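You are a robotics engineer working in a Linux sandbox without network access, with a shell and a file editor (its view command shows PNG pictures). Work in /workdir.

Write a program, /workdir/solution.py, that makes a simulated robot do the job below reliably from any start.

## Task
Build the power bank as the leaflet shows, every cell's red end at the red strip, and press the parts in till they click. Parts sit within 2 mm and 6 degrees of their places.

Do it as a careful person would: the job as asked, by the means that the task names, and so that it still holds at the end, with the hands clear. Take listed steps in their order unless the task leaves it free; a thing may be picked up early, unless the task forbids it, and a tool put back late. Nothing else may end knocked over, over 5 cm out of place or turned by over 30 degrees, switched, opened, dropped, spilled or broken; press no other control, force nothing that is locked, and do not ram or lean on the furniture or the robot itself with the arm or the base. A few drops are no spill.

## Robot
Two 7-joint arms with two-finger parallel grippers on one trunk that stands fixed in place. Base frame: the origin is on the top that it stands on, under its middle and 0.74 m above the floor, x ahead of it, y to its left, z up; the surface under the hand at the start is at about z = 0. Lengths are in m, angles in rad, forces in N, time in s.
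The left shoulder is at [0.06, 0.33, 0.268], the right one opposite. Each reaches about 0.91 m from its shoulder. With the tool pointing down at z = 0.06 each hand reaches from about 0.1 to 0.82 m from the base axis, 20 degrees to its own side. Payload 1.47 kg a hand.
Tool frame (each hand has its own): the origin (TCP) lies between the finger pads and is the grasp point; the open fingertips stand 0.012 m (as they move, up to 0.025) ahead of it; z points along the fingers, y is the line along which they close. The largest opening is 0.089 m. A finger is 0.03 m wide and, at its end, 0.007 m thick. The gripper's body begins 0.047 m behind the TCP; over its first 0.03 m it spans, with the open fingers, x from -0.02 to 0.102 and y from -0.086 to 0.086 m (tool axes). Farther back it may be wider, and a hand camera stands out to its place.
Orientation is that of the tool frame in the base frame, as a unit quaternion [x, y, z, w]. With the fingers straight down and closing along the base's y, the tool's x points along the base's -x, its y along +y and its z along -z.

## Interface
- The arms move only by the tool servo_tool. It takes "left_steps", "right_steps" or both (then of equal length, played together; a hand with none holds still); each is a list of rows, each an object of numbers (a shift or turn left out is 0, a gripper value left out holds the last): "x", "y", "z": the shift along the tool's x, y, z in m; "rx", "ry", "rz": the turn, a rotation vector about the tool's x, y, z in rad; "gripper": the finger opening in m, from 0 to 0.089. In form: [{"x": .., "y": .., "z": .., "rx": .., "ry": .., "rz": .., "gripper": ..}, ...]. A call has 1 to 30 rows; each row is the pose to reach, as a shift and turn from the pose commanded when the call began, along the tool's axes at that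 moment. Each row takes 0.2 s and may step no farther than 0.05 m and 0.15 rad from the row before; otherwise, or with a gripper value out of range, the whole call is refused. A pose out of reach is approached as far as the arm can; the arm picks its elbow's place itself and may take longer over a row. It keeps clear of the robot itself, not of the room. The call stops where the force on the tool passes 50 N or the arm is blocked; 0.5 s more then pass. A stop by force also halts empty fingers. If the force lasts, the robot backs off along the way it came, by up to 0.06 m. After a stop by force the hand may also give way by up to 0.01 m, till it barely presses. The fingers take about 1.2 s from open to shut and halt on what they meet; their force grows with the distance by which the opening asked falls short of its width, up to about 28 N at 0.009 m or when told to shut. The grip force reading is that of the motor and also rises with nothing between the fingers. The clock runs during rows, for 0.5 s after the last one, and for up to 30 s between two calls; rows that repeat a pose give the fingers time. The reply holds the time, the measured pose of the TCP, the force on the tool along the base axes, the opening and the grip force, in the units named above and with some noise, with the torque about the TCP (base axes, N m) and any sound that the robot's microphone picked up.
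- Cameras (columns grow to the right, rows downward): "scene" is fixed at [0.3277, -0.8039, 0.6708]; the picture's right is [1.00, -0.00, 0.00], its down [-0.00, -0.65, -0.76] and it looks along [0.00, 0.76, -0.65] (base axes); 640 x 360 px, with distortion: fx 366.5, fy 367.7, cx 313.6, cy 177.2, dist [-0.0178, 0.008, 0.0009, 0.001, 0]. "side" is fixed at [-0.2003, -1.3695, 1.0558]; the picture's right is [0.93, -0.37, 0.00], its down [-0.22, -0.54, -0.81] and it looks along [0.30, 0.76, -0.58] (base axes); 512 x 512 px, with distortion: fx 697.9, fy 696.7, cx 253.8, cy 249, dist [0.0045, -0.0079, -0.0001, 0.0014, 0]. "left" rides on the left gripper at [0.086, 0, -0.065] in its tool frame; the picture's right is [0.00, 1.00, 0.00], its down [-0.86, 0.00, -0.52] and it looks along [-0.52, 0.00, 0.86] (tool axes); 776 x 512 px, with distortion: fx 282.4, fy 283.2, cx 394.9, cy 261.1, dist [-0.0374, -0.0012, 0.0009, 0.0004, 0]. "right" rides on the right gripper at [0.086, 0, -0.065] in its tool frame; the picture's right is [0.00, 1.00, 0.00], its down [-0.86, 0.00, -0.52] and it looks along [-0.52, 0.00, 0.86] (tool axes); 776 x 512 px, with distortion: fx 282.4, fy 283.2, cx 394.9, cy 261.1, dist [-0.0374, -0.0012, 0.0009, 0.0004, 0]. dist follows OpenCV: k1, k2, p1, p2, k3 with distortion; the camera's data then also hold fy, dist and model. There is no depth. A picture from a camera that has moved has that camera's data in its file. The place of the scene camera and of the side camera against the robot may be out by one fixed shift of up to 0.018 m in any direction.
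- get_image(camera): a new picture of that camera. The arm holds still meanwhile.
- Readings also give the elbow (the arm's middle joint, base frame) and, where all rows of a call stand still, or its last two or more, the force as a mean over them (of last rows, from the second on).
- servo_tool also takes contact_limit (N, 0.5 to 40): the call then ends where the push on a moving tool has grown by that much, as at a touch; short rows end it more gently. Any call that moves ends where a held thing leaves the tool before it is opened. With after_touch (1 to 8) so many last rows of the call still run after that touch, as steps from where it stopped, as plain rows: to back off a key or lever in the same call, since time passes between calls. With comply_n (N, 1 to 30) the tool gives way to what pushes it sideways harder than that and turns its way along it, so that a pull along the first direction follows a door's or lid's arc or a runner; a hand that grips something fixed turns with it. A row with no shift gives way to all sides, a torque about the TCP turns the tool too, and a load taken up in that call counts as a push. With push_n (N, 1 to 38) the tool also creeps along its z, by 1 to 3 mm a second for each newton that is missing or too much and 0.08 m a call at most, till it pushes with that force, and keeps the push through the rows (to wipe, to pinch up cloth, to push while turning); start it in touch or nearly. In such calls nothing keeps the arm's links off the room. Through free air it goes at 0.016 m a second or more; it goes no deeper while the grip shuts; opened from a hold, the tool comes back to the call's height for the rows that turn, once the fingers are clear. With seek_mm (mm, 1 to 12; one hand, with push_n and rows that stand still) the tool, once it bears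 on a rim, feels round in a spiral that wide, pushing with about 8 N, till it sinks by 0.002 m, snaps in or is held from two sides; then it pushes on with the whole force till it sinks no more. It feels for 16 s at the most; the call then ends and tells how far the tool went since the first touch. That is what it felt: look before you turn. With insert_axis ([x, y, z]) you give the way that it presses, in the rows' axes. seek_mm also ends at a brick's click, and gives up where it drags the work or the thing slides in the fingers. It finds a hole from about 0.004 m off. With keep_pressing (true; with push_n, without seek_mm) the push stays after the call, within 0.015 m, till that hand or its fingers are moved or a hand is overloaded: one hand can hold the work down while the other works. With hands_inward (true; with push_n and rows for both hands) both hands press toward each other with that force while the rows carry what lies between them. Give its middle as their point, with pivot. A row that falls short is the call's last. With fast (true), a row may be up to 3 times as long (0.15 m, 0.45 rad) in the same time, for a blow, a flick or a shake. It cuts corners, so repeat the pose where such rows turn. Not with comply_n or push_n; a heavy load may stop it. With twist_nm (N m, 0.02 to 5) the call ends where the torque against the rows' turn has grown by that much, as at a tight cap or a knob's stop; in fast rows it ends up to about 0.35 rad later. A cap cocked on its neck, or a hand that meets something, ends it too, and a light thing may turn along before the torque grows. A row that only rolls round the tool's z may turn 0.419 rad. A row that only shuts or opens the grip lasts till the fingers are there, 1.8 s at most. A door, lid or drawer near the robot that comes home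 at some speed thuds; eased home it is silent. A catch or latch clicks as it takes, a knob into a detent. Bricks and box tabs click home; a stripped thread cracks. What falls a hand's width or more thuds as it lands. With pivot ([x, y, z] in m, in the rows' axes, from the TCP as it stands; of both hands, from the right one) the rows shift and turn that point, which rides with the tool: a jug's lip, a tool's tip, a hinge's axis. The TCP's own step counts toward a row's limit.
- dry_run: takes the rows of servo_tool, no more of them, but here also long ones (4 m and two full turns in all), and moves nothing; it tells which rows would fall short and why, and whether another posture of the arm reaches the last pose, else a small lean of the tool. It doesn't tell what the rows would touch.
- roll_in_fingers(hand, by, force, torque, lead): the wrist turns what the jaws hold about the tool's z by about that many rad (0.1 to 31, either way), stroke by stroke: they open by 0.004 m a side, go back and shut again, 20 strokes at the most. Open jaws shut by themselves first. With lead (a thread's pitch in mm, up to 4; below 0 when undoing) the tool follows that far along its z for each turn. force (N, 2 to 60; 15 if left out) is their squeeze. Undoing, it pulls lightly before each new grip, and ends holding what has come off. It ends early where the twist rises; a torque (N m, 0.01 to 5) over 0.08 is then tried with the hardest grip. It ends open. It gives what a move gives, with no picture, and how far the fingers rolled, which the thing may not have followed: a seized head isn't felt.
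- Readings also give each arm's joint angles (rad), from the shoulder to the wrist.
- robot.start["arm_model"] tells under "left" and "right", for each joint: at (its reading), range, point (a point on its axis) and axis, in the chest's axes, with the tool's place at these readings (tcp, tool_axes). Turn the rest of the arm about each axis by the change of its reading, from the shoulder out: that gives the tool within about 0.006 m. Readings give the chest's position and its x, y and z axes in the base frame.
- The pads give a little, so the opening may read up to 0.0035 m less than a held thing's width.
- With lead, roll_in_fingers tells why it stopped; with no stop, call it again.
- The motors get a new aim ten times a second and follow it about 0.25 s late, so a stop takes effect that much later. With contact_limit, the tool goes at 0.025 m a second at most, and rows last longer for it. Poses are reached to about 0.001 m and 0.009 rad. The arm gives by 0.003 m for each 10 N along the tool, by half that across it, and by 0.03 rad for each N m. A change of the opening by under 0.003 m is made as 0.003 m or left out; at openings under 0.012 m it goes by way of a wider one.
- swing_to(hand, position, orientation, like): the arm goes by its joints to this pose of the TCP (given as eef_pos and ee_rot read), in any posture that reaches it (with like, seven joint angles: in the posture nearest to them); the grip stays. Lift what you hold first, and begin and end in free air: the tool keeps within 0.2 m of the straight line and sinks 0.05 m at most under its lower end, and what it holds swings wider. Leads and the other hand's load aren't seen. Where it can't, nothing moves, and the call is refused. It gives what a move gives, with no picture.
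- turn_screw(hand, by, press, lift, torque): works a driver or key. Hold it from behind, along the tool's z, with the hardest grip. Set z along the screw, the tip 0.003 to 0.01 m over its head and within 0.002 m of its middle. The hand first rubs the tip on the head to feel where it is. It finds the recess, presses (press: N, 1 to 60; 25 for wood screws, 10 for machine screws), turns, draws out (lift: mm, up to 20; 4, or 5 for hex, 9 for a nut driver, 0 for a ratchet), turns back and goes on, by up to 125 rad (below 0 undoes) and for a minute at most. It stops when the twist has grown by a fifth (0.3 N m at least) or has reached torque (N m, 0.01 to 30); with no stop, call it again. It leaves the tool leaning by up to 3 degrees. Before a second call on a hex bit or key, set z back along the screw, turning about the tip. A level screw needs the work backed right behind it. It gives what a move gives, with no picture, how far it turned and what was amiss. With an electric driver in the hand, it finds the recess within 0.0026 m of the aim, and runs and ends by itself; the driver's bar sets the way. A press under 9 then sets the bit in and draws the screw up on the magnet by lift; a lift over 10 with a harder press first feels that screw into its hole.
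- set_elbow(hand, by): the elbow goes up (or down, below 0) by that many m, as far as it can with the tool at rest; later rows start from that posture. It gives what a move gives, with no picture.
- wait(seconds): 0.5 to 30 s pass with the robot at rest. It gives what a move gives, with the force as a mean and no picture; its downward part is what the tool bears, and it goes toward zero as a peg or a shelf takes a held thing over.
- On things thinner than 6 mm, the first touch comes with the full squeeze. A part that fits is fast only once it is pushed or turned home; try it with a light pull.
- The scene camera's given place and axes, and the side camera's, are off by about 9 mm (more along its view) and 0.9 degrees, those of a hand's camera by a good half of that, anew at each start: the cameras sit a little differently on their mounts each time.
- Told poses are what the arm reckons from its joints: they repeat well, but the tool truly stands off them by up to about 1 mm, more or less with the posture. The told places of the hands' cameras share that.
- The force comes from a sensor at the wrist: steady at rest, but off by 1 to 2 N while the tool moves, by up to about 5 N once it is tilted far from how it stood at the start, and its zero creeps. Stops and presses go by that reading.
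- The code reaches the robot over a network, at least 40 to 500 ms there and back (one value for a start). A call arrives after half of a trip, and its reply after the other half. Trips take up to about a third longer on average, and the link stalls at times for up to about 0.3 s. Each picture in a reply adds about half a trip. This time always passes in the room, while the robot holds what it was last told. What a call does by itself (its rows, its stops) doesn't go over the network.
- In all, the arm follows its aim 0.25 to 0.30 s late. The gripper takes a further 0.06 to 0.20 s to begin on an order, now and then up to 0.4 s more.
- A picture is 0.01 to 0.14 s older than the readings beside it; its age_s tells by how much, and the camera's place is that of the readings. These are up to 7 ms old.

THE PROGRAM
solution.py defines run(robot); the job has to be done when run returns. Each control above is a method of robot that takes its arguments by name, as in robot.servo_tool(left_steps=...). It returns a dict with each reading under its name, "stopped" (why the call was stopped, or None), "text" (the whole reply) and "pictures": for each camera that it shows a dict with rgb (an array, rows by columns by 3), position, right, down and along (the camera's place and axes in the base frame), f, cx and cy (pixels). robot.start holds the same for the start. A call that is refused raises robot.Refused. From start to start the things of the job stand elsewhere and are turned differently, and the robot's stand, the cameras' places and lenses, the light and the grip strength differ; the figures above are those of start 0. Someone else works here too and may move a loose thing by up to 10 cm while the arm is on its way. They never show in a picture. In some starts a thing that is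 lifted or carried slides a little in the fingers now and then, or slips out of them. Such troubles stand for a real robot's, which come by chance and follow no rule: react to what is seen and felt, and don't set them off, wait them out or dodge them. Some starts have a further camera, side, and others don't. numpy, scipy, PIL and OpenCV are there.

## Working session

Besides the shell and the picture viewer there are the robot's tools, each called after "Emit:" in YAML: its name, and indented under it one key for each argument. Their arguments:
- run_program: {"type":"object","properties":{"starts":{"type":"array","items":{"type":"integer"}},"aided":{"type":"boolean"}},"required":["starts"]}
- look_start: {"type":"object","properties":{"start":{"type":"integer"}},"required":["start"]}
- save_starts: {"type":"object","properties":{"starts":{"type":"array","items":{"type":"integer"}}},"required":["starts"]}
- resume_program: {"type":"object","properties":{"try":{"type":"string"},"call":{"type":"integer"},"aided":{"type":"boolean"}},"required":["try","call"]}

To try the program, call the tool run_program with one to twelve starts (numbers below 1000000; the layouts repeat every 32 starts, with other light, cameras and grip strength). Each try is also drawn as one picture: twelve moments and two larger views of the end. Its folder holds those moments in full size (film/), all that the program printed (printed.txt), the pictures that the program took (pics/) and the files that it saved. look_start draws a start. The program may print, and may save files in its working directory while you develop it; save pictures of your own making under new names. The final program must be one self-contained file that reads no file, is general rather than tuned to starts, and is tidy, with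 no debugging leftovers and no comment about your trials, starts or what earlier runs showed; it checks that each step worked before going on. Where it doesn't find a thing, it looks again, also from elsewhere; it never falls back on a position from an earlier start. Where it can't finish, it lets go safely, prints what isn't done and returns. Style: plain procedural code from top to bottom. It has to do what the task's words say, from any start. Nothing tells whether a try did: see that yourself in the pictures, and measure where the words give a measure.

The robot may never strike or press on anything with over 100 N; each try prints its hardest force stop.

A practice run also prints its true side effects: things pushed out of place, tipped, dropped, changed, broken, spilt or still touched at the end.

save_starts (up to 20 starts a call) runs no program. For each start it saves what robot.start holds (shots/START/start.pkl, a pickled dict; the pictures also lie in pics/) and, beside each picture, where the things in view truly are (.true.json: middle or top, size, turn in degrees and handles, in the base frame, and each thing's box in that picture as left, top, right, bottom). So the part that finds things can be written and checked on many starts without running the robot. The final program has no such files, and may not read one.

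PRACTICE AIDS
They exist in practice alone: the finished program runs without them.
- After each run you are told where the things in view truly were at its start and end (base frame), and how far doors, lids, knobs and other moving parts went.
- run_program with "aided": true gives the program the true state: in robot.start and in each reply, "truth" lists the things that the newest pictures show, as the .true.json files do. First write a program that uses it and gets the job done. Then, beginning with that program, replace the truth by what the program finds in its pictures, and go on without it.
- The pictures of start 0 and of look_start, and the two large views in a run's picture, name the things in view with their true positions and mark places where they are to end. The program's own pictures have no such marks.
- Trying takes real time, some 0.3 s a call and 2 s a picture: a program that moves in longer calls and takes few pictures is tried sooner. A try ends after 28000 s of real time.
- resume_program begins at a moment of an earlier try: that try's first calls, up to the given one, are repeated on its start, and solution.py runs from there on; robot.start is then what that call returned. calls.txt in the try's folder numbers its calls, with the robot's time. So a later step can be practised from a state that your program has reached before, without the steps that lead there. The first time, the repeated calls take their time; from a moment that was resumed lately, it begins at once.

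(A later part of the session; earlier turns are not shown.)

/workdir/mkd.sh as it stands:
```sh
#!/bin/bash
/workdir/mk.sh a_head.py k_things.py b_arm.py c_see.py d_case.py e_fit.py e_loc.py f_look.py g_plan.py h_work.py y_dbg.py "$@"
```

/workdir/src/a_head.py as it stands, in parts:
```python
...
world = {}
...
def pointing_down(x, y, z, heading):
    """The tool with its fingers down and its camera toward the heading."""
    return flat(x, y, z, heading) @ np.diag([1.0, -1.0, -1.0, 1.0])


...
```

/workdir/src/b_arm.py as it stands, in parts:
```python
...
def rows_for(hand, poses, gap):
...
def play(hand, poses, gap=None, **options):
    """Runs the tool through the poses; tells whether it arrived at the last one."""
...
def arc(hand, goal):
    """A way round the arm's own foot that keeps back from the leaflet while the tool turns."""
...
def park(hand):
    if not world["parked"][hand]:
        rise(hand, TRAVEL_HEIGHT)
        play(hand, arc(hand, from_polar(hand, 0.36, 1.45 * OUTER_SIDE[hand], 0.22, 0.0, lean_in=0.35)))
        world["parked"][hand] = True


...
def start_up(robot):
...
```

View /workdir/runs/028_start7/film.png

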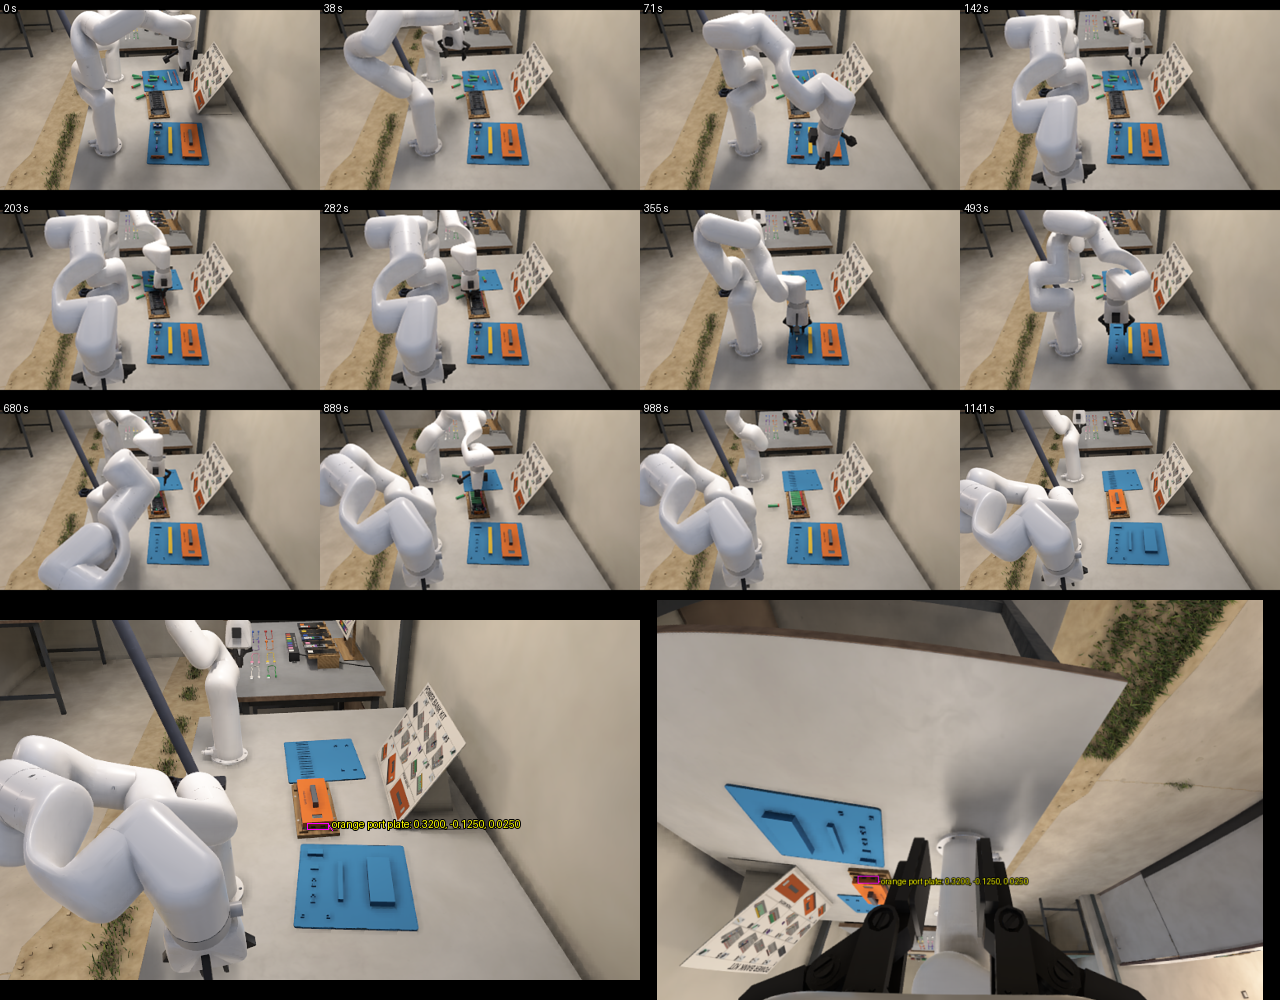

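```bash
cd /workdir && for s in 7 17 0; do echo "=== $s"; grep -v "^plan\|  close\|  short\|  case" runs/028_start$s/notes.txt | cut -c1-150 | awk '/cell/{c++} c<3||/LOST|located|!!|bar|cover/' ; done | head -230
```

```text
=== 7
case right [19, 18, 18, 16, 11, 17, 18] [320.3 -20.9 -90.1]
case left [20, 18, 13, 17, 18, 19] [320.4 -19.3 -90.1]
  held [-1.   0.4  0.1 -0.  -0.1 -0.1] s0.96 op 4.0 true [ 0.5 -0.1 -0.2] -0 tilt 4
  in above 10.7 [ 0.4 -1.2 14.8 -0.2] call 94
  in above 10.3 [ 0.6 -1.6 14.4 -0.2] call 97
  in above 10.6 [ 1.3 -1.9 14.7 -0.2] call 100
  in above 7.5 [-1.8 -2.1 11.6  0.3] call 103
  wall [-2.2  0.5 12.1  0. ] [-1.2  0.1 -0.1]
  in above 5.4 [-1.1  0.7  9.5  0.1] call 107
  in above 7.2 [-1.3 -2.2 11.3  0.1] call 110
  wall [-2.   0.7 11.9  0.1] [-2.7  0.3  0.2]
  in above 5.6 [-1.2  0.8  9.7 -0.1] call 114
  in above 10.4 [ 0.  -1.6 14.5 -0.1] call 117
  in above 7.4 [-2.8 -2.2 11.5 -0.1] call 120
  wall [-2.8  0.7 12.3 -0.1] [-0.4 -0.1 -0.3]
  in above 3.8 [-2.2  0.7  7.9 -0.2] call 124
  in above 11.9 [ 2.2 -1.9 16.  -0.1] call 127
  in above 8.3 [-4.6 -3.1 12.4  0.4] call 130
  held [ 1.1  0.4 -0.5 -0.   1.3 -0.1] s1.00 op 4.0 true [ 1.1 -0.5  0.6] 0 tilt 2
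  in above 5.1 [ 0.2 -0.9  8.9 -0.1] call 136
  wall [ 0.6  0.4  9.4 -0.1] [-0.6  0.4 -0.6]
  in above 0.4 [ 0.4  0.1  4.2 -0.1] call 140
  press red strip True proud 0.0
  push 10 0 56.0
  after true [1.1 0.1 0.5] 0 tilt 0
  held [-1.2  0.3 -0.2 -0.  -0.3  0. ] s0.92 op 4.0 true [ 0.3  0.4 -0.6] 0 tilt 0
  in above 9.4 [ 1.   2.2 14.3 -0. ] call 171
  in above 9.9 [ 0.6  2.9 14.8 -0.2] call 174
  in above 10.5 [ 1.6  2.6 15.4  0.3] call 177
  in above 6.0 [-1.2  2.5 10.9 -0. ] call 180
  wall [-1.3 -0.9 11.1  0. ] [ 0.3 -0.1 -0.3]
  in above 0.5 [-0.8 -1.3  5.4  0.1] call 184
  press white strip True proud 0.0
  push 10 0 56.0
  after true [ 1.3 -0.4  0.5] 0 tilt 0
  held [ 0.2 -0.2  0.4 -0.   0.4 -0. ] s0.96 op 39.2 true [-0.6 -0.2  0.7] 0 tilt 0
  in above 3.4 [ 0.4  0.4  3.9 -0.2] call 218
  in above 4.4 [-0.3  1.7  4.9 -0.2] call 221
  in above 1.5 [-0.  -0.   2.  -0.2] call 224
  push 16 1 43.2
  held [-0.9  0.5  4.6 -0.   0.4 -0. ] s0.46 op 28.1 true [-2.1 -0.1  0.3] -1 tilt 4
  in above 0.8 [0.7 0.1 1.3 0.2] call 245
  push 16 1 53.2
  held [ 1.   0.2 -2.2 -0.2  0.  -0.1] s0.67 op 2.9 true [-0.3 -0.8  0.9] 0 tilt 1
  in above 0.3 [ 0.   0.3  5.3 -0.1] call 270
  press plate True proud -0.2
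  push 10 0 57.8
  after true [-0.2 -0.3  0.5] 0 tilt 0
  held [ 0. -0.  0. -0.  0. -0.] s0.00 op 4.0 true [-0.7 -0.1 -0.1] -0 tilt 1
  in above 7.6 [ 0.1 -0.4 12.7  0. ] call 302
  in above 8.3 [ 0.7  0.3 13.4  0.1] call 305
  in above -0.0 [ 0.4 -0.2  5.1  0. ] call 308
  press lens True proud -0.1
  push 10 0 57.9
  after true [-0.6  0.   0.5] 0 tilt 0
  held [-0. -0. -0. -0.  0. -0.] s0.00 op 4.0 true [-0.1 -0.3  0.6] 0 tilt 2
  in above -0.5 [-0.2 -0.   2.3 -0.1] call 351
  press key True proud -0.1
  push 10 0 58.0
  after true [-0.1 -0.   0.5] 0 tilt 0
  held [-0.1  0.   1.2  0.2  0.   2.3] s1.00 op 65.2 true [1.3 0.2 1.4] -2 tilt 
  in above -0.2 [ 0.2  0.1 13.5  0. ] call 384
  press cell True proud 0.1
  after true [ 1.  -0.9  0. ] 0 tilt 
  held [ 0.1  0.1 -0.1  0.   0.   0.1] s0.67 op 64.8 true [ 1.4 -0.2 -0.3] 0 tilt 
  in above 0.5 [ 0.1  0.4 12.8  0. ] call 411
  press cell True proud -0.2
  push 14 1 56.8
  after true [ 1.4 -0.6  0. ] 0 tilt 
  held [ 0.   0.   0.2  0.   0.  -0. ] s0.97 op 64.8 true [-0.7 -0.4  1.5] 0 tilt 
  in above -0.5 [-0.3 -0.6 11.  -0. ] call 440
  look round LOST [320.5  31.   24. ]
  located cell s0.88 [321.3  30.6  25.3] yaw -89 tilt 60 ('true', array([320.,  30.,  24.]), -90.0, 34) view 69
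  look round LOST [320.5   9.6  24. ]
  located cell s0.86 [320.9   9.8  24.8] yaw -90 tilt 85 ('true', array([321.,   9.,  24.]), -90.0, 21) view 77
  located cell s0.83 [182.8 -23.5   8.9] yaw -90 tilt 10 ('true', array([184., -24.,   9.]), -90.0, 11) view 96
  press bar True proud 1.1
=== 17
case right [19, 18, 17, 17, 16, 17, 18] [ 321.3 -219.3  -89.9]
case left [20, 18, 15, 16, 18, 18] [ 319.1 -219.2  -89.9]
  held [ 0.2  0.6 -0.  -0.   0.   0.1] s1.00 op 4.0 true [ 0.5 -0.5 -0.1] 0 tilt 2
  in above 6.3 [-0.4 -1.7 10.8 -0.3] call 96
  wall [-0.5  0.3 11.2 -0. ] [-2.4 -0.7  0.8]
  in above 5.2 [-0.3  0.7  9.7 -0. ] call 100
  in above 5.7 [-0.2 -1.3 10.2 -0. ] call 103
  wall [-0.4  0.4 10.5 -0. ] [-2.7  0.   0.3]
  in above 4.6 [0.1 0.6 9.1 0. ] call 107
  in above 11.5 [ 1.3 -1.5 16.  -0. ] call 110
  in above 8.6 [-1.2 -1.5 13.1 -0. ] call 113
  in above 11.8 [ 3.1 -1.8 16.3 -0. ] call 116
  in above 8.8 [-2.4 -2.5 13.3  0. ] call 119
  held [-0.   0.7  1.1 -0.   0.4 -0. ] s1.00 op 4.0 true [ 0.6 -0.5  0.3] -0 tilt 1
  in above 0.1 [-0.  -1.6  5.8 -0.1] call 125
  press red strip True proud 0.1
  push 10 0 56.6
  after true [ 1.3 -1.6  0.5] -0 tilt 0
  held [ 0.5  1.   0.3 -0.   0.2  0.1] s1.00 op 4.0 true [ 1.5 -0.4  0.4] -0 tilt 1
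  in above 7.3 [ 0.2  1.9 12.4  0.1] call 157
  wall [ 0.5 -1.  13.2  0.1] [-0.2  0.   0.1]
  in above 0.7 [ 0.  -1.2  5.8  0.1] call 161
  press white strip True proud 0.2
  push 10 0 56.4
  after true [ 1.7 -1.   0.5] -0 tilt 0
  held [-0.4  0.4 -3.9 -0.  -0.1  0. ] s0.36 op 39.2 true [ 0.9 -0.1  3. ] -0 tilt 0
  in above 1.3 [ 0.  -0.2  1.8  0.2] call 195
  push 16 0 43.4
  push 24 0 43.3
  press board True proud 1.1
  push 14 0 49.4
  push 22 1 48.4
  after true [ 1.  -1.1  1.8] -0 tilt 0
  held [-0.4 -0.1 -6.8  0.  -0.   0. ] s0.36 op 28.0 true [ 0.5 -0.6  0.3] -0 tilt 1
  in above 0.4 [ 0.3 -0.4  0.9  0.2] call 227
  push 16 0 54.3
  push 24 1 53.4
  held [-0.2 -0.   0.4 -0.  -0.   0. ] s0.67 op 2.9 true [ 0.5 -1.2  2.1] -0 tilt 0
  in above 8.1 [ 0.6  0.7 12.2 -0. ] call 253
  in above 8.0 [ 0.2  1.2 12.1  0.1] call 256
  in above 0.2 [ 0.4 -0.6  4.3 -0. ] call 259
  press plate True proud -0.1
  push 10 0 57.9
  after true [ 0.4 -0.9  0.5] -0 tilt 0
  held [ 0. -0.  0. -0.  0.  0.] s0.50 op 4.0 true [0.2 0.1 0.8] 0 tilt 1
  in above 0.3 [ 0.   0.   3.7 -0.2] call 291
  press lens True proud 0.0
  push 10 0 58.0
  after true [ 1.1 -0.5  0.5] -0 tilt 0
  held [-0.  0.  0.  0.  0. -0.] s0.00 op 4.0 true [ 1.  -0.3  0.4] -0 tilt 1
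  in above 0.1 [-0.1  0.1  3.4  0.3] call 322
  press key True proud 0.0
  push 10 0 58.0
  after true [ 1.8 -0.8  0.5] -0 tilt 0
  held [ 0.  -0.  -0.3  0.   0.  -0. ] s0.94 op 64.8 true [ 0.5 -0.3  0.1] -0 tilt 
  in above -0.1 [-0.4  0.  12.4 -0.1] call 352
  press cell True proud 0.3
  push 14 1 57.1
  after true [ 0.8 -1.1  0. ] -0 tilt 
  held [-0.4  0.5 -0.4  0.  -0.  -0. ] s1.00 op 64.8 true [-1.1  0.2  0.6] -0 tilt 
  in above -0.2 [-0.4  0.1 10.9  0.1] call 381
  press cell True proud 0.3
  push 14 1 57.1
  after true [ 0.4 -1.1  0. ] -0 tilt 
!! 407 right  stopped in row 11 (right hand): the held thing left the tool; the commanded pose is now the measured one
  look round LOST [300.5 -53.7  65.2]
  located cell s0.84 [278.1 -74.7   9.9] yaw -98 tilt 127 ('true', array([277., -76.,   9.]), 81.0, 41) view 66
  press bar True proud 1.3
=== 0
case right [20, 19, 18, 16, 11, 19, 18] [320.8 -19.9 -90.1]
case left [19, 18, 13, 9, 17, 18, 18] [318.1 -20.9 -90.2]
  held [ 0.2 -0.7  0.   0.   0.2 -0.1] s1.00 op 4.0 true [-0.7  1.   1.8] 0 tilt 0
  in above 6.6 [-0.1 -1.4 11.1 -0.3] call 94
  wall [-0.2  1.6 11.8 -0.2] [-0.7  0.1 -0.5]
  in above -0.6 [ 0.2  1.5  3.9 -0.2] call 98
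  press red strip True proud -0.2
  push 10 0 56.0
  after true [-0.5  1.6  0.5] 0 tilt 0
  held [ 0.2 -0.6  0.   0.   0.2 -0.1] s1.00 op 4.0 true [-0.7  1.1  1. ] 0 tilt 0
  in above 5.6 [ 0.1  2.  10.5 -0.1] call 129
  wall [ 0.3 -0.2 11.4  0.1] [ 2.6  0.3 -0.6]
  in above 1.5 [0.5 0.1 6.4 0.1] call 133
  press white strip True proud 0.0
  push 10 0 56.1
  after true [-0.6  1.8  0.5] 0 tilt 0
  held [ 0.2  0.2  0.2 -0.   0.3  0. ] s1.00 op 39.3 true [-0.1 -0.5  0.8] 0 tilt 1
  in above 1.4 [-0.4 -0.2  1.9  0. ] call 170
  push 16 1 43.7
  held [-0.8  1.1  4.5 -0.  -2.5 -0. ] s0.63 op 27.9 true [ 0.3 -0.7  0.5] 0 tilt 2
  in above 0.2 [-0.5  0.3  0.7  0.1] call 191
  push 16 1 52.6
  held [-0.4  0.   0.1 -0.  -0.  -0.1] s0.67 op 2.7 true [-0.7 -1.2  0.5] 0 tilt 0
  in above 0.1 [ 0.1  0.4  4.4 -0. ] call 216
  press plate True proud -0.2
  push 10 0 57.7
  after true [ 0.2 -1.1  0.5] 0 tilt 0
  held [-0. -0.  0. -0. -0.  0.] s0.00 op 4.0 true [ 0.1 -0.3 -0.3] 0 tilt 1
  in above -0.3 [ 0.1 -0.3  2.6  0.1] call 248
  press lens True proud -0.1
  push 10 0 58.0
  after true [ 0.3 -1.7  0.5] 1 tilt 0
  held [-0. -0.  0.  0. -0. -0.] s0.00 op 4.0 true [ 0.7 -0.1  0.5] 0 tilt 1
  in above 0.2 [-0.2 -0.2  3.5  0. ] call 279
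  press key True proud -0.3
  push 10 0 57.8
  after true [ 0.2 -0.7  0.5] 0 tilt 0
  held [-0.4 -0.8  0.1  0.  -0.  -0. ] s1.00 op 64.9 true [ 0.1  1.  -0.1] 0 tilt 
  in above 0.0 [ 0.4  0.5 12.6 -0.2] call 311
  press cell True proud -0.2
  push 14 1 56.7
  after true [-0.4  1.3  0. ] 0 tilt 
  held [-0.8 -1.5  1.  -0.  -0.  -0.1] s0.85 op 64.9 true [-1.   0.8  1.3] 0 tilt 
  in above -0.6 [ 0.   0.1 12.8  0.1] call 344
  press cell True proud 0.0
  push 14 1 56.8
  after true [-1.1  1.5  0. ] 0 tilt 
  held [-0.4 -0.9 -0.1  0.  -0.   0. ] s0.82 op 65.1 true [0.1 1.4 0.8] 0 tilt 
  in above 0.2 [ 0.7 -0.2 12.2 -0.1] call 373
  look round LOST [318.1 -13.2  24. ]
  located cell s0.86 [318.3 -13.6  24.6] yaw 90 tilt 130 ('true', array([320., -13.,  24.]), 90.0, 169) view 73
  located cell s0.84 [447.8  47.    8.2] yaw 175 tilt 147 ('true', array([450.,  48.,   9.]), -5.0, 11) view 84
  look round LOST [448.2  47.    8. ]
  located cell s0.88 [413.1  -6.6   8.5] yaw -6 tilt 37 ('true', array([415.,  -5.,   9.]), -6.0, 63) view 88
  located cell s0.87 [413.1  -6.8   8.6] yaw -6 tilt 3 ('true', array([415.,  -5.,   9.]), -6.0, 63) view 92
  located cell s0.85 [185.  -23.5   7.7] yaw -90 tilt 2 ('true', array([187., -24.,   9.]), -90.0, 11) view 102
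  press bar True proud 1.1
```

```bash
cd /workdir && for s in 7 0; do echo "=== $s"; awk '/^plan cell/{c=1} c' runs/028_start$s/notes.txt | grep -v "  case\|  held\|  short\|after true" | cut -c1-170 ; done | head -190
```

```text
=== 7
plan cell call 361 t522 left cost 20.9 w65 p0  [290. 174.  12.] r278 tw-1.4 lean 0.00 0.00
  close 0.035 [292.2 174.   13.2] -114 s1.00 true [1.1 0.2 1.8] -2 tilt ;
plan cell call 373 t547 left cost 20.2 w65 p0  [292.2 174.   13.2] r280 tw-1.4 lean 0.00 0.00
  in above -0.2 [ 0.2  0.1 13.5  0. ] call 384
  press cell True proud 0.1
plan cell call 394 t578 left cost 20.7 w65 p0  [334. 296.  12.] r276 tw-1.8 lean 0.00 0.00
  close 0.035 [334.7 296.1  15.8] -109 s1.00 true [ 1.3 -0.3  0.2] 0 tilt ;
plan cell call 400 t585 left cost 20.2 w65 p0  [334.7 296.1  15.8] r277 tw-1.8 lean 0.00 0.00
  in above 0.5 [ 0.1  0.4 12.8  0. ] call 411
  press cell True proud -0.2
  push 14 1 56.8
plan cell call 422 t618 left cost 20.5 w65 p0  [398. 256.  12.] r346 tw0.4 lean 0.00 0.00
  close 0.035 [397.6 254.   12.1] -172 s1.00 true [-0.2  1.   0.9] 0 tilt ;
plan cell call 429 t625 left cost 20.2 w65 p0  [397.6 254.   12.1] r346 tw0.4 lean 0.00 0.00
  in above -0.5 [-0.3 -0.6 11.  -0. ] call 440
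  look round LOST [320.5  31.   24. ]
  located cell s0.88 [321.3  30.6  25.3] yaw -89 tilt 60 ('true', array([320.,  30.,  24.]), -90.0, 34) view 69
  close 0 [320.6  30.3  25.5] -90 s0.98 true [ 0.3 -0.6 -1.5] 0 tilt ;
  press cell True proud 0.1
  push 14 1 57.0
plan cell call 474 t692 left cost 20.8 w65 p0  [318. 254.  12.] r269 tw-1.3 lean 0.00 0.00
  close 0.035 [319.2 254.1  12.5] 90 s1.00 true [-1.1  1.2  1.5] -0 tilt ;
plan cell call 481 t700 left cost 20.2 w65 p0  [319.2 254.1  12.5] r270 tw-1.3 lean 0.00 0.00
  in above 0.5 [-0.3 -0.1 12.7  0.3] call 492
  look round LOST [320.5   9.6  24. ]
  located cell s0.86 [320.9   9.8  24.8] yaw -90 tilt 85 ('true', array([321.,   9.,  24.]), -90.0, 21) view 77
  close 0 [321.    9.6  25.3] -91 s0.94 true [ 0.6  0.  -1.3] 1 tilt ;
  press cell True proud 0.4
  push 14 1 57.0
plan cell call 526 t771 right cost 21.9 w65 p0  [206. 196.  12.] r546 tw-2.3 lean 0.00 0.00
  close 0.035 [203.9 197.    7.8] 123 s1.00 true [0.5 0.7 1.2] -0 tilt ;
plan cell call 538 t799 right cost 20.6 w65 p0  [203.9 197.    7.8] r546 tw-2.3 lean 0.00 0.00
  in above -0.6 [ 0.1  0.2 13.6 -0.2] call 549
  press cell True proud -0.1
  push 14 1 56.8
plan cell call 560 t835 left cost 22.3 w65 p-1  [222. 300.  12.] r165 tw1.7 lean 0.00 0.00
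  close 0.035 [222.6 299.5  10.3] -99 s1.00 true [ 0.6 -0.5  0.7] 1 tilt ;
plan cell call 571 t860 left cost 21.0 w65 p-1  [222.6 299.5  10.3] r166 tw1.6 lean 0.00 0.00
  no reach
plan cell call 572 t860 left cost 21.6 w65 p-1  [222.6 299.5  10.3] r166 tw1.7 lean 0.14 0.01
  in above -0.1 [-0.3 -0.1 12.3  0. ] call 583
  press cell True proud 0.0
  push 14 1 56.9
plan cell call 594 t895 left cost 22.1 w65 p-1  [214. 330.  12.] r154 tw1.1 lean -0.13 0.06
  close 0.035 [211.5 327.1   8. ] -116 s1.00 true [-0.1  0.5  1. ] -1 tilt ;
plan cell call 601 t905 left cost 21.6 w65 p-1  [211.5 327.1   8. ] r151 tw1.1 lean -0.13 0.06
  no reach
plan cell call 602 t905 left cost 21.8 w65 p-1  [211.5 327.1   8. ] r151 tw1.1 lean -0.25 0.13
  in above -0.2 [-0.  -0.3  9.5 -0. ] call 613
  press cell True proud 0.0
  push 14 1 57.1
plan cell call 624 t941 left cost 26.4 w18 p-1 FETCH z-1.0 [230.  64.  12.] r316 tw1.6 lean 0.00 0.00
  close 0.035 [227.8  65.    7.5] -59 s1.00 true [0.1 0.1 1.5] 0 tilt ;
plan cell call 631 t947 left cost 26.2 w18 p-1 FETCH z-1.0 [227.8  65.    7.5] r314 tw1.5 lean 0.00 0.00
  set down [184.1 -24.   32.8]
  look round placed [184.3 -23.8  43.1]
  located cell s0.83 [182.8 -23.5   8.9] yaw -90 tilt 10 ('true', array([184., -24.,   9.]), -90.0, 11) view 96
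  close 0 [184.  -23.4   8.9] -90 s1.00 true [0.6 0.  0.1] 0 tilt ;
plan cell call 660 t1003 left cost 0.9 w65 p0  [184.  -23.4   8.9] r375 tw-0.3 lean 0.00 0.00
plan cell call 662 t1016 left cost 0.2 w65 p0  [184.  -23.4   8.9] r375 tw-0.3 lean 0.00 0.00
  in above 0.1 [ 0.3  0.3 12.5 -0.1] call 673
  press cell True proud 0.0
  push 14 1 56.8
plan bar call 684 t1047 right cost 20.9 w18 p0  [ 352.5 -330.    17. ] r293 tw-1.7 lean 0.00 0.00
plan bar call 691 t1067 right cost 20.7 w18 p0  [ 352.5 -330.    17. ] r293 tw-1.7 lean 0.00 0.00
  close 0.035 [ 352.1 -327.1   16.3] 82 s1.00 true [1.1 0.3 1.2] -0 tilt 0;
plan bar call 698 t1074 right cost 20.2 w18 p0  [ 352.1 -327.1   16.3] r292 tw-1.7 lean 0.00 0.00
  in above -0.3 [ 0.1  0.3  4.5 -0. ] call 709
  press bar True proud 1.1
  push 14 0 61.4
  push 22 1 60.2
plan cover call 721 t1103 right cost 20.7 w16 p0  [ 446. -342.   20.] r386 tw-1.7 lean 0.00 0.00
  close 0.035 [ 445.5 -340.7   20. ] -98 s0.99 ;
plan cover call 728 t1110 right cost 20.2 w16 p0  [ 445.5 -340.7   20. ] r386 tw-1.7 lean 0.00 0.00
  in above 0.2 [ 0.1  0.1  0.7 -0.2] call 739
  push 16 1 70.4
=== 0
plan cell call 289 t479 left cost 20.9 w65 p0  [274. 142.  12.] r285 tw-1.1 lean 0.00 0.00
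  close 0.035 [273.8 141.5  12.8] -104 s1.00 true [0.2 1.3 0.2] -0 tilt ;
plan cell call 300 t503 left cost 20.2 w65 p0  [273.8 141.5  12.8] r285 tw-1.1 lean 0.00 0.00
  in above 0.0 [ 0.4  0.5 12.6 -0.2] call 311
  press cell True proud -0.2
  push 14 1 56.7
plan cell call 322 t539 left cost 20.7 w65 p0  [284. 196.  12.] r261 tw2.1 lean 0.00 0.00
  close 0.035 [283.9 194.5  12.5] 90 s1.00 true [ 0.6 -1.1  1.5] 0 tilt ;
plan cell call 333 t560 left cost 20.2 w65 p0  [283.9 194.5  12.5] r262 tw2.1 lean 0.00 0.00
  in above -0.6 [ 0.   0.1 12.8  0.1] call 344
  press cell True proud 0.0
  push 14 1 56.8
plan cell call 355 t600 left cost 20.7 w65 p0  [284. 230.  12.] r245 tw-1.2 lean 0.00 0.00
  close 0.035 [283.4 229.3  12.3] -91 s1.00 true [0.2 1.6 1.7] 1 tilt ;
plan cell call 362 t609 left cost 20.2 w65 p0  [283.4 229.3  12.3] r245 tw-1.2 lean 0.00 0.00
  in above 0.2 [ 0.7 -0.2 12.2 -0.1] call 373
  press cell True proud 0.4
  push 14 1 57.2
plan cell call 384 t645 left cost 20.8 w65 p0  [284. 264.  12.] r234 tw1.9 lean 0.00 0.00
  close 0.035 [283.9 262.9  12.2] 90 s1.00 true [ 0.1 -1.1  1.8] 0 tilt ;
plan cell call 395 t667 left cost 20.2 w65 p0  [283.9 262.9  12.2] r234 tw1.9 lean 0.00 0.00
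  in above -0.7 [ 0.1  0.4 11.6  0.1] call 406
  press cell True proud 0.1
  push 14 1 56.8
plan cell call 417 t708 left cost 21.2 w65 p0  [336. 346.  12.] r270 tw-0.2 lean 0.00 0.00
  close 0.035 [335.  345.6  12.2] 170 s0.95 true [-0.9 -0.6  0.8] -0 tilt ; [362.4 320.6  12.4] 15 s0.99 true [0.7 0.2 0.6] 0 tilt ;
plan cell call 424 t717 left cost 20.6 w65 p0  [335.  345.6  12.2] r269 tw-0.2 lean 0.00 0.00
  in above -0.2 [-0.1  0.4 10.3  0.2] call 435
  look round LOST [318.1 -13.2  24. ]
  located cell s0.86 [318.3 -13.6  24.6] yaw 90 tilt 130 ('true', array([320., -13.,  24.]), 90.0, 169) view 73
  close 0 [317.7 -13.7  24.2] -90 s0.90 true [-0.7  2.3 -0.2] 0 tilt ;
  press cell True proud 0.0
  push 14 1 57.1
plan cell call 469 t794 left cost 20.7 w65 p0  [362.4 320.6  12.4] r303 tw0.3 lean 0.00 0.00
  close 0.035 [362.5 320.8  12.4] 15 s1.00 true [0.6 0.1 0.6] -0 tilt ;
plan cell call 476 t804 left cost 20.2 w65 p0  [362.5 320.8  12.4] r303 tw0.3 lean 0.00 0.00
  in above -0.2 [-0.3  0.5 12.3  0.1] call 487
  press cell True proud 0.2
  push 14 1 57.1
plan cell call 498 t844 left cost 28.3 w18 p1 FETCH z-1.0 [162. 464.  12.] r168 tw-1.9 lean 0.05 0.13
  close 0.035 [160.2 459.6   8.5] 31 s0.99 true [1.3 0.8 0.5] -0 tilt ;
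plan cell call 507 t866 left cost 27.1 w18 p1 FETCH z-1.0 [160.2 459.6   8.5] r164 tw-1.9 lean 0.05 0.13
  set down [448.1  48.8  32.3]
  look round placed [447.6  47.9  43.2]
  located cell s0.84 [447.8  47.    8.2] yaw 175 tilt 147 ('true', array([450.,  48.,   9.]), -5.0, 11) view 84
  close 0 [448.2  47.    8. ] -5 s0.97 true [1.7 1.1 1. ] -0 tilt ;
plan cell call 535 t927 left cost 1.5 w65 p0  [448.2  47.    8. ] r481 tw0.5 lean 0.07 -0.12
plan cell call 537 t939 left cost 0.9 w65 p0  [448.2  47.    8. ] r481 tw0.5 lean 0.07 -0.12
  look round LOST [448.2  47.    8. ]
  located cell s0.88 [413.1  -6.6   8.5] yaw -6 tilt 37 ('true', array([415.,  -5.,   9.]), -6.0, 63) view 88
  located cell s0.87 [413.1  -6.8   8.6] yaw -6 tilt 3 ('true', array([415.,  -5.,   9.]), -6.0, 63) view 92
  close 0 [413.1  -6.5   8.2] -6 s0.99 true [1.7 1.7 0.8] -0 tilt ;
plan cell call 571 t1006 left cost 0.6 w65 p0  [413.1  -6.5   8.2] r488 tw-2.5 lean 0.00 0.00
plan cell call 575 t1022 left cost 0.9 w65 p0  [413.1  -6.5   8.2] r488 tw0.7 lean 0.00 0.00
plan cell call 577 t1029 left cost 0.2 w65 p0  [413.1  -6.5   8.2] r488 tw0.7 lean 0.00 0.00
  in above 0.2 [ 0.1  0.1 13.2  0.1] call 588
  press cell True proud 0.2
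  push 14 1 57.0
plan cell call 599 t1066 left cost 29.0 w18 p1 FETCH z-1.0 [170. 412.  12.] r137 tw0.1 lean -0.04 0.28
  close 0.035 [171.7 412.2   9. ] 131 s0.97 true [-0.5  1.3 -0. ] -0 tilt ;
plan cell call 608 t1087 left cost 24.7 w65 p-1  [171.7 412.2   9. ] r139 tw-1.4 lean 0.00 0.00
plan cell call 617 t1113 left cost 28.2 w18 p-1 FETCH z-1.0 [171.7 412.2   9. ] r139 tw0.1 lean -0.01 0.14
  close 0.035 [171.6 413.2   9.4] 131 s1.00 true [-1.3  1.9 -0.4] 0 tilt ;
plan cell call 623 t1119 left cost 27.6 w18 p-1 FETCH z-1.0 [171.6 413.2   9.4] r139 tw0.1 lean -0.01 0.14
  no reach
plan cell call 624 t1119 left cost 28.1 w18 p-1 FETCH z-1.0 [171.6 413.2   9.4] r139 tw0.1 lean 0.12 0.15
  set down [180.3 -24.   31.9]
  look round placed [178.4 -24.3  44.4]
  located cell s0.85 [185.  -23.5   7.7] yaw -90 tilt 2 ('true', array([187., -24.,   9.]), -90.0, 11) view 102
  close 0 [184.6 -23.7   8. ] -90 s1.00 true [0.3 2.4 1. ] 0 tilt ;
plan cell call 653 t1180 left cost 0.9 w65 p0  [184.6 -23.7   8. ] r375 tw-0.3 lean 0.00 0.00
plan cell call 655 t1193 left cost 0.2 w65 p0  [184.6 -23.7   8. ] r375 tw-0.3 lean 0.00 0.00
  in above 0.2 [ 0.3 -0.2 12.3 -0.1] call 666
  press cell True proud 0.0
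  push 14 1 56.8
plan bar call 677 t1229 right cost 20.9 w18 p1  [ 305.  -332.5   17. ] r245 tw-1.4 lean 0.00 0.00
plan bar call 684 t1250 right cost 20.7 w18 p1  [ 305.  -332.5   17. ] r245 tw-1.4 lean 0.00 0.00
  close 0.035 [ 303.1 -330.8   16.1] 102 s1.00 true [0.  1.1 1.4] 0 tilt 0;
plan bar call 691 t1258 right cost 20.2 w18 p1  [ 303.1 -330.8   16.1] r243 tw-1.4 lean 0.00 0.00
  in above 0.2 [0.2 0.  5.4 0. ] call 702
  press bar True proud 1.1
  push 14 0 61.5
  push 22 1 60.3
plan cover call 714 t1292 right cost 20.9 w16 p1  [ 470. -312.   20.] r410 tw1.7 lean 0.00 0.00
  close 0.035 [ 470.8 -312.7   18.8] 100 s0.94 ;
plan cover call 721 t1304 right cost 20.3 w16 p1  [ 470.8 -312.7   18.8] r411 tw1.7 lean 0.00 0.00
  in above 2.3 [ 0.2 -0.5  2.8  0. ] call 732
  push 16 0 72.9
  push 24 1 71.9
```

```bash
cd /workdir && grep -n " mv 4[345][0-9] \| swing 4[345][0-9] " runs/028_start7/log.txt | sed -n 6,24p | cut -c1-260; echo; grep " mv 5[345][0-9] \|short\| swing 5[345]" runs/028_start0/log.txt | grep -A14 " mv 53[5-9]" | head -24 | cut -c1-280
```

```text
533: mv 436 l t636 at [397.7 254.5  83.5] miss [-0.   0.2  0.2  1.5 -0.2  0.8] F [ 0.1 -0.2 -0.6] op 64.8    q -0.2 -0.2 0.5 2.7 0.1 0.6 0.3
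534: mv 437 l t640 at [320.4  32.1  82.6] miss [-0.1  0.3 -0.7 -1.4 -1.4 -2.5] F [ 0.3 -0.2 -0.8] op 64.8    q -0.1 0.0 0.9 2.5 -0.0 0.6 2.4
538: mv 439 l t641 at [319.5  31.7  66.3] miss [-1.  -0.1 -0.8 -0.  -0.4 -3.4] F [ 0.2 -0.3 -0.6] op 64.8    q -0.2 0.1 1.0 2.5 -0.2 0.6 2.5
539: mv 440 l t643 at [319.9  32.1  52.9] miss [-0.4  0.3 -0.5 -0.  -0.3  0.1] F [ 0.2 -0.1 -0.8] op 64.8 {'contact_limit': 4}   q -0.1 0.2 1.0 2.5 -0.3 0.6 2.6
541: mv 441 l t644 at [319.9  32.1  52.8] miss [-0.3  0.3 -0.5 -0.  -0.2  0.1] F [ 0.2  0.  -0.3] op 74.9    q -0.1 0.2 1.0 2.5 -0.3 0.6 2.6
542: mv 442 l t646 at [320.3  32.   78.5] miss [ 0.1  0.1 -0.6 -0.  -3.   0.1] F [ 0.3  0.  -0.3] op 74.9    q -0.2 0.0 1.0 2.5 -0.1 0.6 2.5
543: mv 443 l t647 at [319.9  31.3  92.6] miss [-0.3 -0.6  0.4 -0.  -2.4  0.1] F [ 0.1 -0.2 -0.4] op 74.9    q -0.2 -0.0 1.1 2.5 0.0 0.7 2.4
544: mv 445 l t648 at [319.6  31.5 110. ] miss [-0.5 -0.3  0.  -0.  -1.9  0.1] F [ 0.2  0.  -0.4] op 74.9    q -0.2 -0.1 1.0 2.5 0.1 0.7 2.3
545: mv 446 l t653 at [366.1 587.7 300.5] miss [ 0.2  0.   0.5  2.7 -0.3  0.1] F [ 0.3 -0.3 -0.3] op 74.9    q -0.5 -0.7 -0.2 2.6 -0.2 0.7 0.2
546: swing 447 l t654 [-0.97, -0.65, 0.24, 2.58, 0.25, 0.71, -0.19] [0.6 0.1 0.1] 
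547: mv 450 l t656 at [366.3 587.8 300.3] miss [0.4 0.1 0.3 3.3 2.  2.6] F [ 0.2 -0.2 -0.5] op 74.9    q -1.0 -0.7 0.2 2.6 0.3 0.7 -0.2
548: swing 451 l t656 [-0.97, -0.65, 0.24, 2.58, 0.25, 0.71, -0.19] [0.4 0.1 0.4] 
550: mv 454 l t658 at [366.3 587.8 300.3] miss [0.4 0.1 0.3 3.3 2.  2.6] F [ 0.1 -0.2 -0.5] op 74.9    q -1.0 -0.7 0.2 2.6 0.3 0.7 -0.2
551: swing 455 l t659 [-0.97, -0.65, 0.24, 2.58, 0.25, 0.71, -0.19] [0.4 0.1 0.3] 
553: mv 459 l t665 at [320.4  30.3 120.3] miss [-0.1 -0.7  0.3 -0.   0.  -3. ] F [ 0.4  0.  -0.8] op 88.7    q 0.0 -0.1 0.8 2.5 0.1 0.8 -0.9

 mv 537 l t939 at [434.1  48.3 109. ] miss [ 0.1  0.1  0.1 -1.9  1.5 -3.2] F [-0.2 -0.8 -0.1] op 76.9    q -0.0 0.1 0.7 2.3 -0.3 0.6 0.8
 mv 539 l t941 at [434.1  48.6 108.8] miss [ 0.   0.4 -0.1 -1.8 -0.8 -0.5] F [ 0.1 -0.7  0.1] op 76.9    q -0.0 0.1 0.7 2.3 -0.3 0.6 0.8
 mv 540 l t943 at [440.   48.   69.5] miss [ 0.4  0.3  0.2 -2.  -0.5 -3.2] F [ 0.1 -0.9  0.3] op 76.9    q 0.0 0.3 0.6 2.3 -0.4 0.5 0.9
 mv 541 l t946 at [445.7  47.3  24. ] miss [-0.1  0.1 -0.7 -2.1 -0.5 -1.2] F [-0.2 -0.7  0.3] op 76.9 {'contact_limit': 4}   q 0.1 0.4 0.5 2.3 -0.6 0.4 1.0
  short [ 0.2  0.1 -0.7] False
 mv 542 l t948 at [446.5  46.6  26.2] miss [ 0.7 -0.6  1.6 -3.7 -0.3 -1.1] F [ 0.9 -1.5  5.1] op 0.0    q 0.1 0.4 0.5 2.3 -0.6 0.4 1.0
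 mv 543 l t950 at [446.4  46.5  26. ] miss [ 0.5 -0.6 -0.2  0.9 -2.4 -0.6] F [-0.2 -0.5  0.1] op 76.9    q 0.1 0.4 0.5 2.3 -0.6 0.4 1.0
 mv 544 l t952 at [440.7  48.1  59.6] miss [-0.5  0.7 -1.2 -1.1  2.2 -0.6] F [ 0.  -0.8  0. ] op 76.9    q 0.1 0.3 0.6 2.3 -0.5 0.5 0.9
 mv 545 l t954 at [440.6  48.1 108.8] miss [-0.5  0.5 -1.2 -0.9  1.7 -0.5] F [-0.1 -0.6 -0.1] op 76.9    q 0.0 0.1 0.7 2.3 -0.3 0.6 0.8
 mv 547 l t960 at [398.7  46.7 118.7] miss [-0.3 -0.3 -1.3  2.   0.1  2.2] F [-0.2 -0.4 -0.3] op 88.8    q -0.1 0.1 0.8 2.3 -0.1 0.8 -2.2
 mv 550 l t965 at [399.1  47.2 118.6] miss [ 0.1  0.2 -1.4 -1.6  4.2 -0.2] F [-0.3 -0.4 -0.4] op 88.8    q 0.0 0.1 0.7 2.3 -0.1 0.8 -0.7
 mv 553 l t970 at [399.   47.3 119.3] miss [ 0.   0.3 -0.7 -0.2  4.  -2.4] F [ 0.  -0.1 -0.2] op 88.8    q 0.1 0.1 0.6 2.3 -0.1 0.8 0.8
 mv 556 l t974 at [399.4  46.8 119.3] miss [ 0.4 -0.2 -0.7  4.2  1.5  6. ] F [-0.1 -0.3 -0.4] op 88.8    q 0.2 0.1 0.5 2.3 -0.1 0.8 2.3
 mv 559 l t987 at [364.6 587.5 300.5] miss [-1.3 -0.2  0.5  5.9 -6.4  5. ] F [ 0.1 -0.7  1.4] op 88.8    q -0.3 -0.7 -0.4 2.6 -0.4 0.7 0.3
  short [-0.1 -0.6 -0.7] False
  short [-0.4 -0.1 -0.4] False
```

```bash
cd /workdir && cat > src/t_x.py <<'EOF'
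def run(robot):
    start_up(robot);park('right')
    h='left'
    a=pointing_down(.32,.031,.11,np.pi/2);b=pointing_down(.32,.031,.092,np.pi)
    play(h,arc(h,a));print(world['reply']['left_joint angles'])
    P=arc(h,b);print(len(P))
    for k in (1,2,4,8):
        few=P[::-1][::k][::-1][:30]
        try: print(k,len(few),robot.dry_run(**rows_for(h,few,None))['text'][:400])
        except robot.Refused as e: print('refused',e)
    rows=rows_for(h,P[::-1][::2][::-1],None)['left_steps']
    print([round(r['rz'],1) for r in rows])
    for r,z in zip(rows,np.unwrap([r['rz'] for r in rows])): r['rz']=float(z);r['rx']=r['ry']=0
    print('unwrapped',robot.dry_run(left_steps=rows)['text'][:400])
    print(play(h,P),world['reply']['left_joint angles'],world['reply']['text'][:200])
EOF
./mkd.sh t_x.py
```

```text
1656 ../solution.py
```

Emit:
run_program:
  starts: [7]

```text
start 7: the program ran to its end; ended at 26 s after 11 calls; force stops 0; side effects: none; picture: runs/029_start7/film.png
truly, at the start (base frame, m): red contact strip middle [0.476, 0.271, 0.013], turned -90.0 degrees; white contact strip middle [0.436, 0.271, 0.013], turned -90.0 degrees; orange port plate middle [0.281, -0.428, 0.014], turned -98.0 degrees; white torch lens middle [0.288, -0.323, 0.014], turned -98.0 degrees; purple key panel middle [0.281, -0.374, 0.014], turned -98.0 degrees; green round cell middle [0.212, 0.328, 0.009], turned 63.0 degrees; green round cell middle [0.222, 0.299, 0.011], turned -98.0 degrees; green round cell middle [0.334, 0.295, 0.016], turned -109.0 degrees; green round cell middle [0.397, 0.253, 0.013], turned -172.0 degrees; green round cell middle [0.318, 0.253, 0.014], turned 90.0 degrees; green round cell middle [0.292, 0.173, 0.015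], turned -116.0 degrees; green round cell middle [0.203, 0.197, 0.009], turned 123.0 degrees; green round cell middle [0.228, 0.065, 0.009], turned -59.0 degrees; blue socket board middle [0.303, -0.219, 0.02], turned -98.0 degrees; charge display middle [0.295, -0.273, 0.014], turned -98.0 degrees; yellow cell bar middle [0.352, -0.327, 0.016], turned -98.0 degrees
truly, at the end (base frame, m): red contact strip middle [0.476, 0.271, 0.013], turned -90.0 degrees; white contact strip middle [0.436, 0.271, 0.013], turned -90.0 degrees; orange port plate middle [0.281, -0.428, 0.014], turned -98.0 degrees; white torch lens middle [0.288, -0.323, 0.014], turned -98.0 degrees; purple key panel middle [0.281, -0.374, 0.014], turned -98.0 degrees; green round cell middle [0.212, 0.328, 0.009], turned 63.0 degrees; green round cell middle [0.222, 0.299, 0.011], turned -98.0 degrees; green round cell middle [0.334, 0.295, 0.016], turned -109.0 degrees; green round cell middle [0.397, 0.253, 0.013], turned -172.0 degrees; green round cell middle [0.318, 0.253, 0.014], turned 90.0 degrees; green round cell middle [0.292, 0.173, 0.015], turned -116.0 degrees; green round cell middle [0.203, 0.197, 0.009], turned 123.0 degrees; green round cell middle [0.228, 0.065, 0.009], turned -59.0 degrees; blue socket board middle [0.303, -0.219, 0.02], turned -98.0 degrees; charge display middle [0.295, -0.273, 0.014], turned -98.0 degrees; yellow cell bar middle [0.352, -0.327, 0.016], turned -98.0 degrees
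[-0.199, -0.117, 1.056, 2.478, 0.157, 0.726, 2.307]
42
1 30 left hand would fall short: row 28, 29, 30 (row 28: the arm would meet the robot's body; short by 0.0 m and 1.623 rad; another posture of the arm reaches the last pose)
2 21 left hand would fall short: row 14, 15, 16, 17, 18, 19, 20, 21 (row 14: the arm would meet the robot's body; short by 0.0 m and 1.623 rad; another posture of the arm reaches the last pose)
4 11 left hand would fall short: row 8, 9, 10, 11 (row 8: the arm would meet the robot's body; short by 0.0 m and 1.379 rad; another posture of the arm reaches the last pose)
8 6 left hand would fall short: row 5, 6 (row 5: the arm would meet the robot's body; short by 0.001 m and 0.925 rad; another posture of the arm reaches the last pose)
[0.1, 0.4, 0.6, 0.8, 1.1, 1.3, 1.5, 1.8, 2.0, 2.2, 2.5, 2.7, 2.9, -3.1, -2.9, -2.6, -2.4, -2.2, -1.9, -1.7, -1.6]
unwrapped every row is in reach
True [0.108, -0.017, 0.747, 2.496, 0.019, 0.66, -2.304] clock: 25.6
left_eef_pos: [0.3198, 0.0312, 0.0914]
left_ee_rot: [0.001, 1.0, 0.0, 0.0]
left_wrist_force: [0.2, 0.1, -0.3]
left_ft_torque: [-0.01, 0.04, 0.0]
left_opening: 0.0887
left_gripper_force: 0.
```

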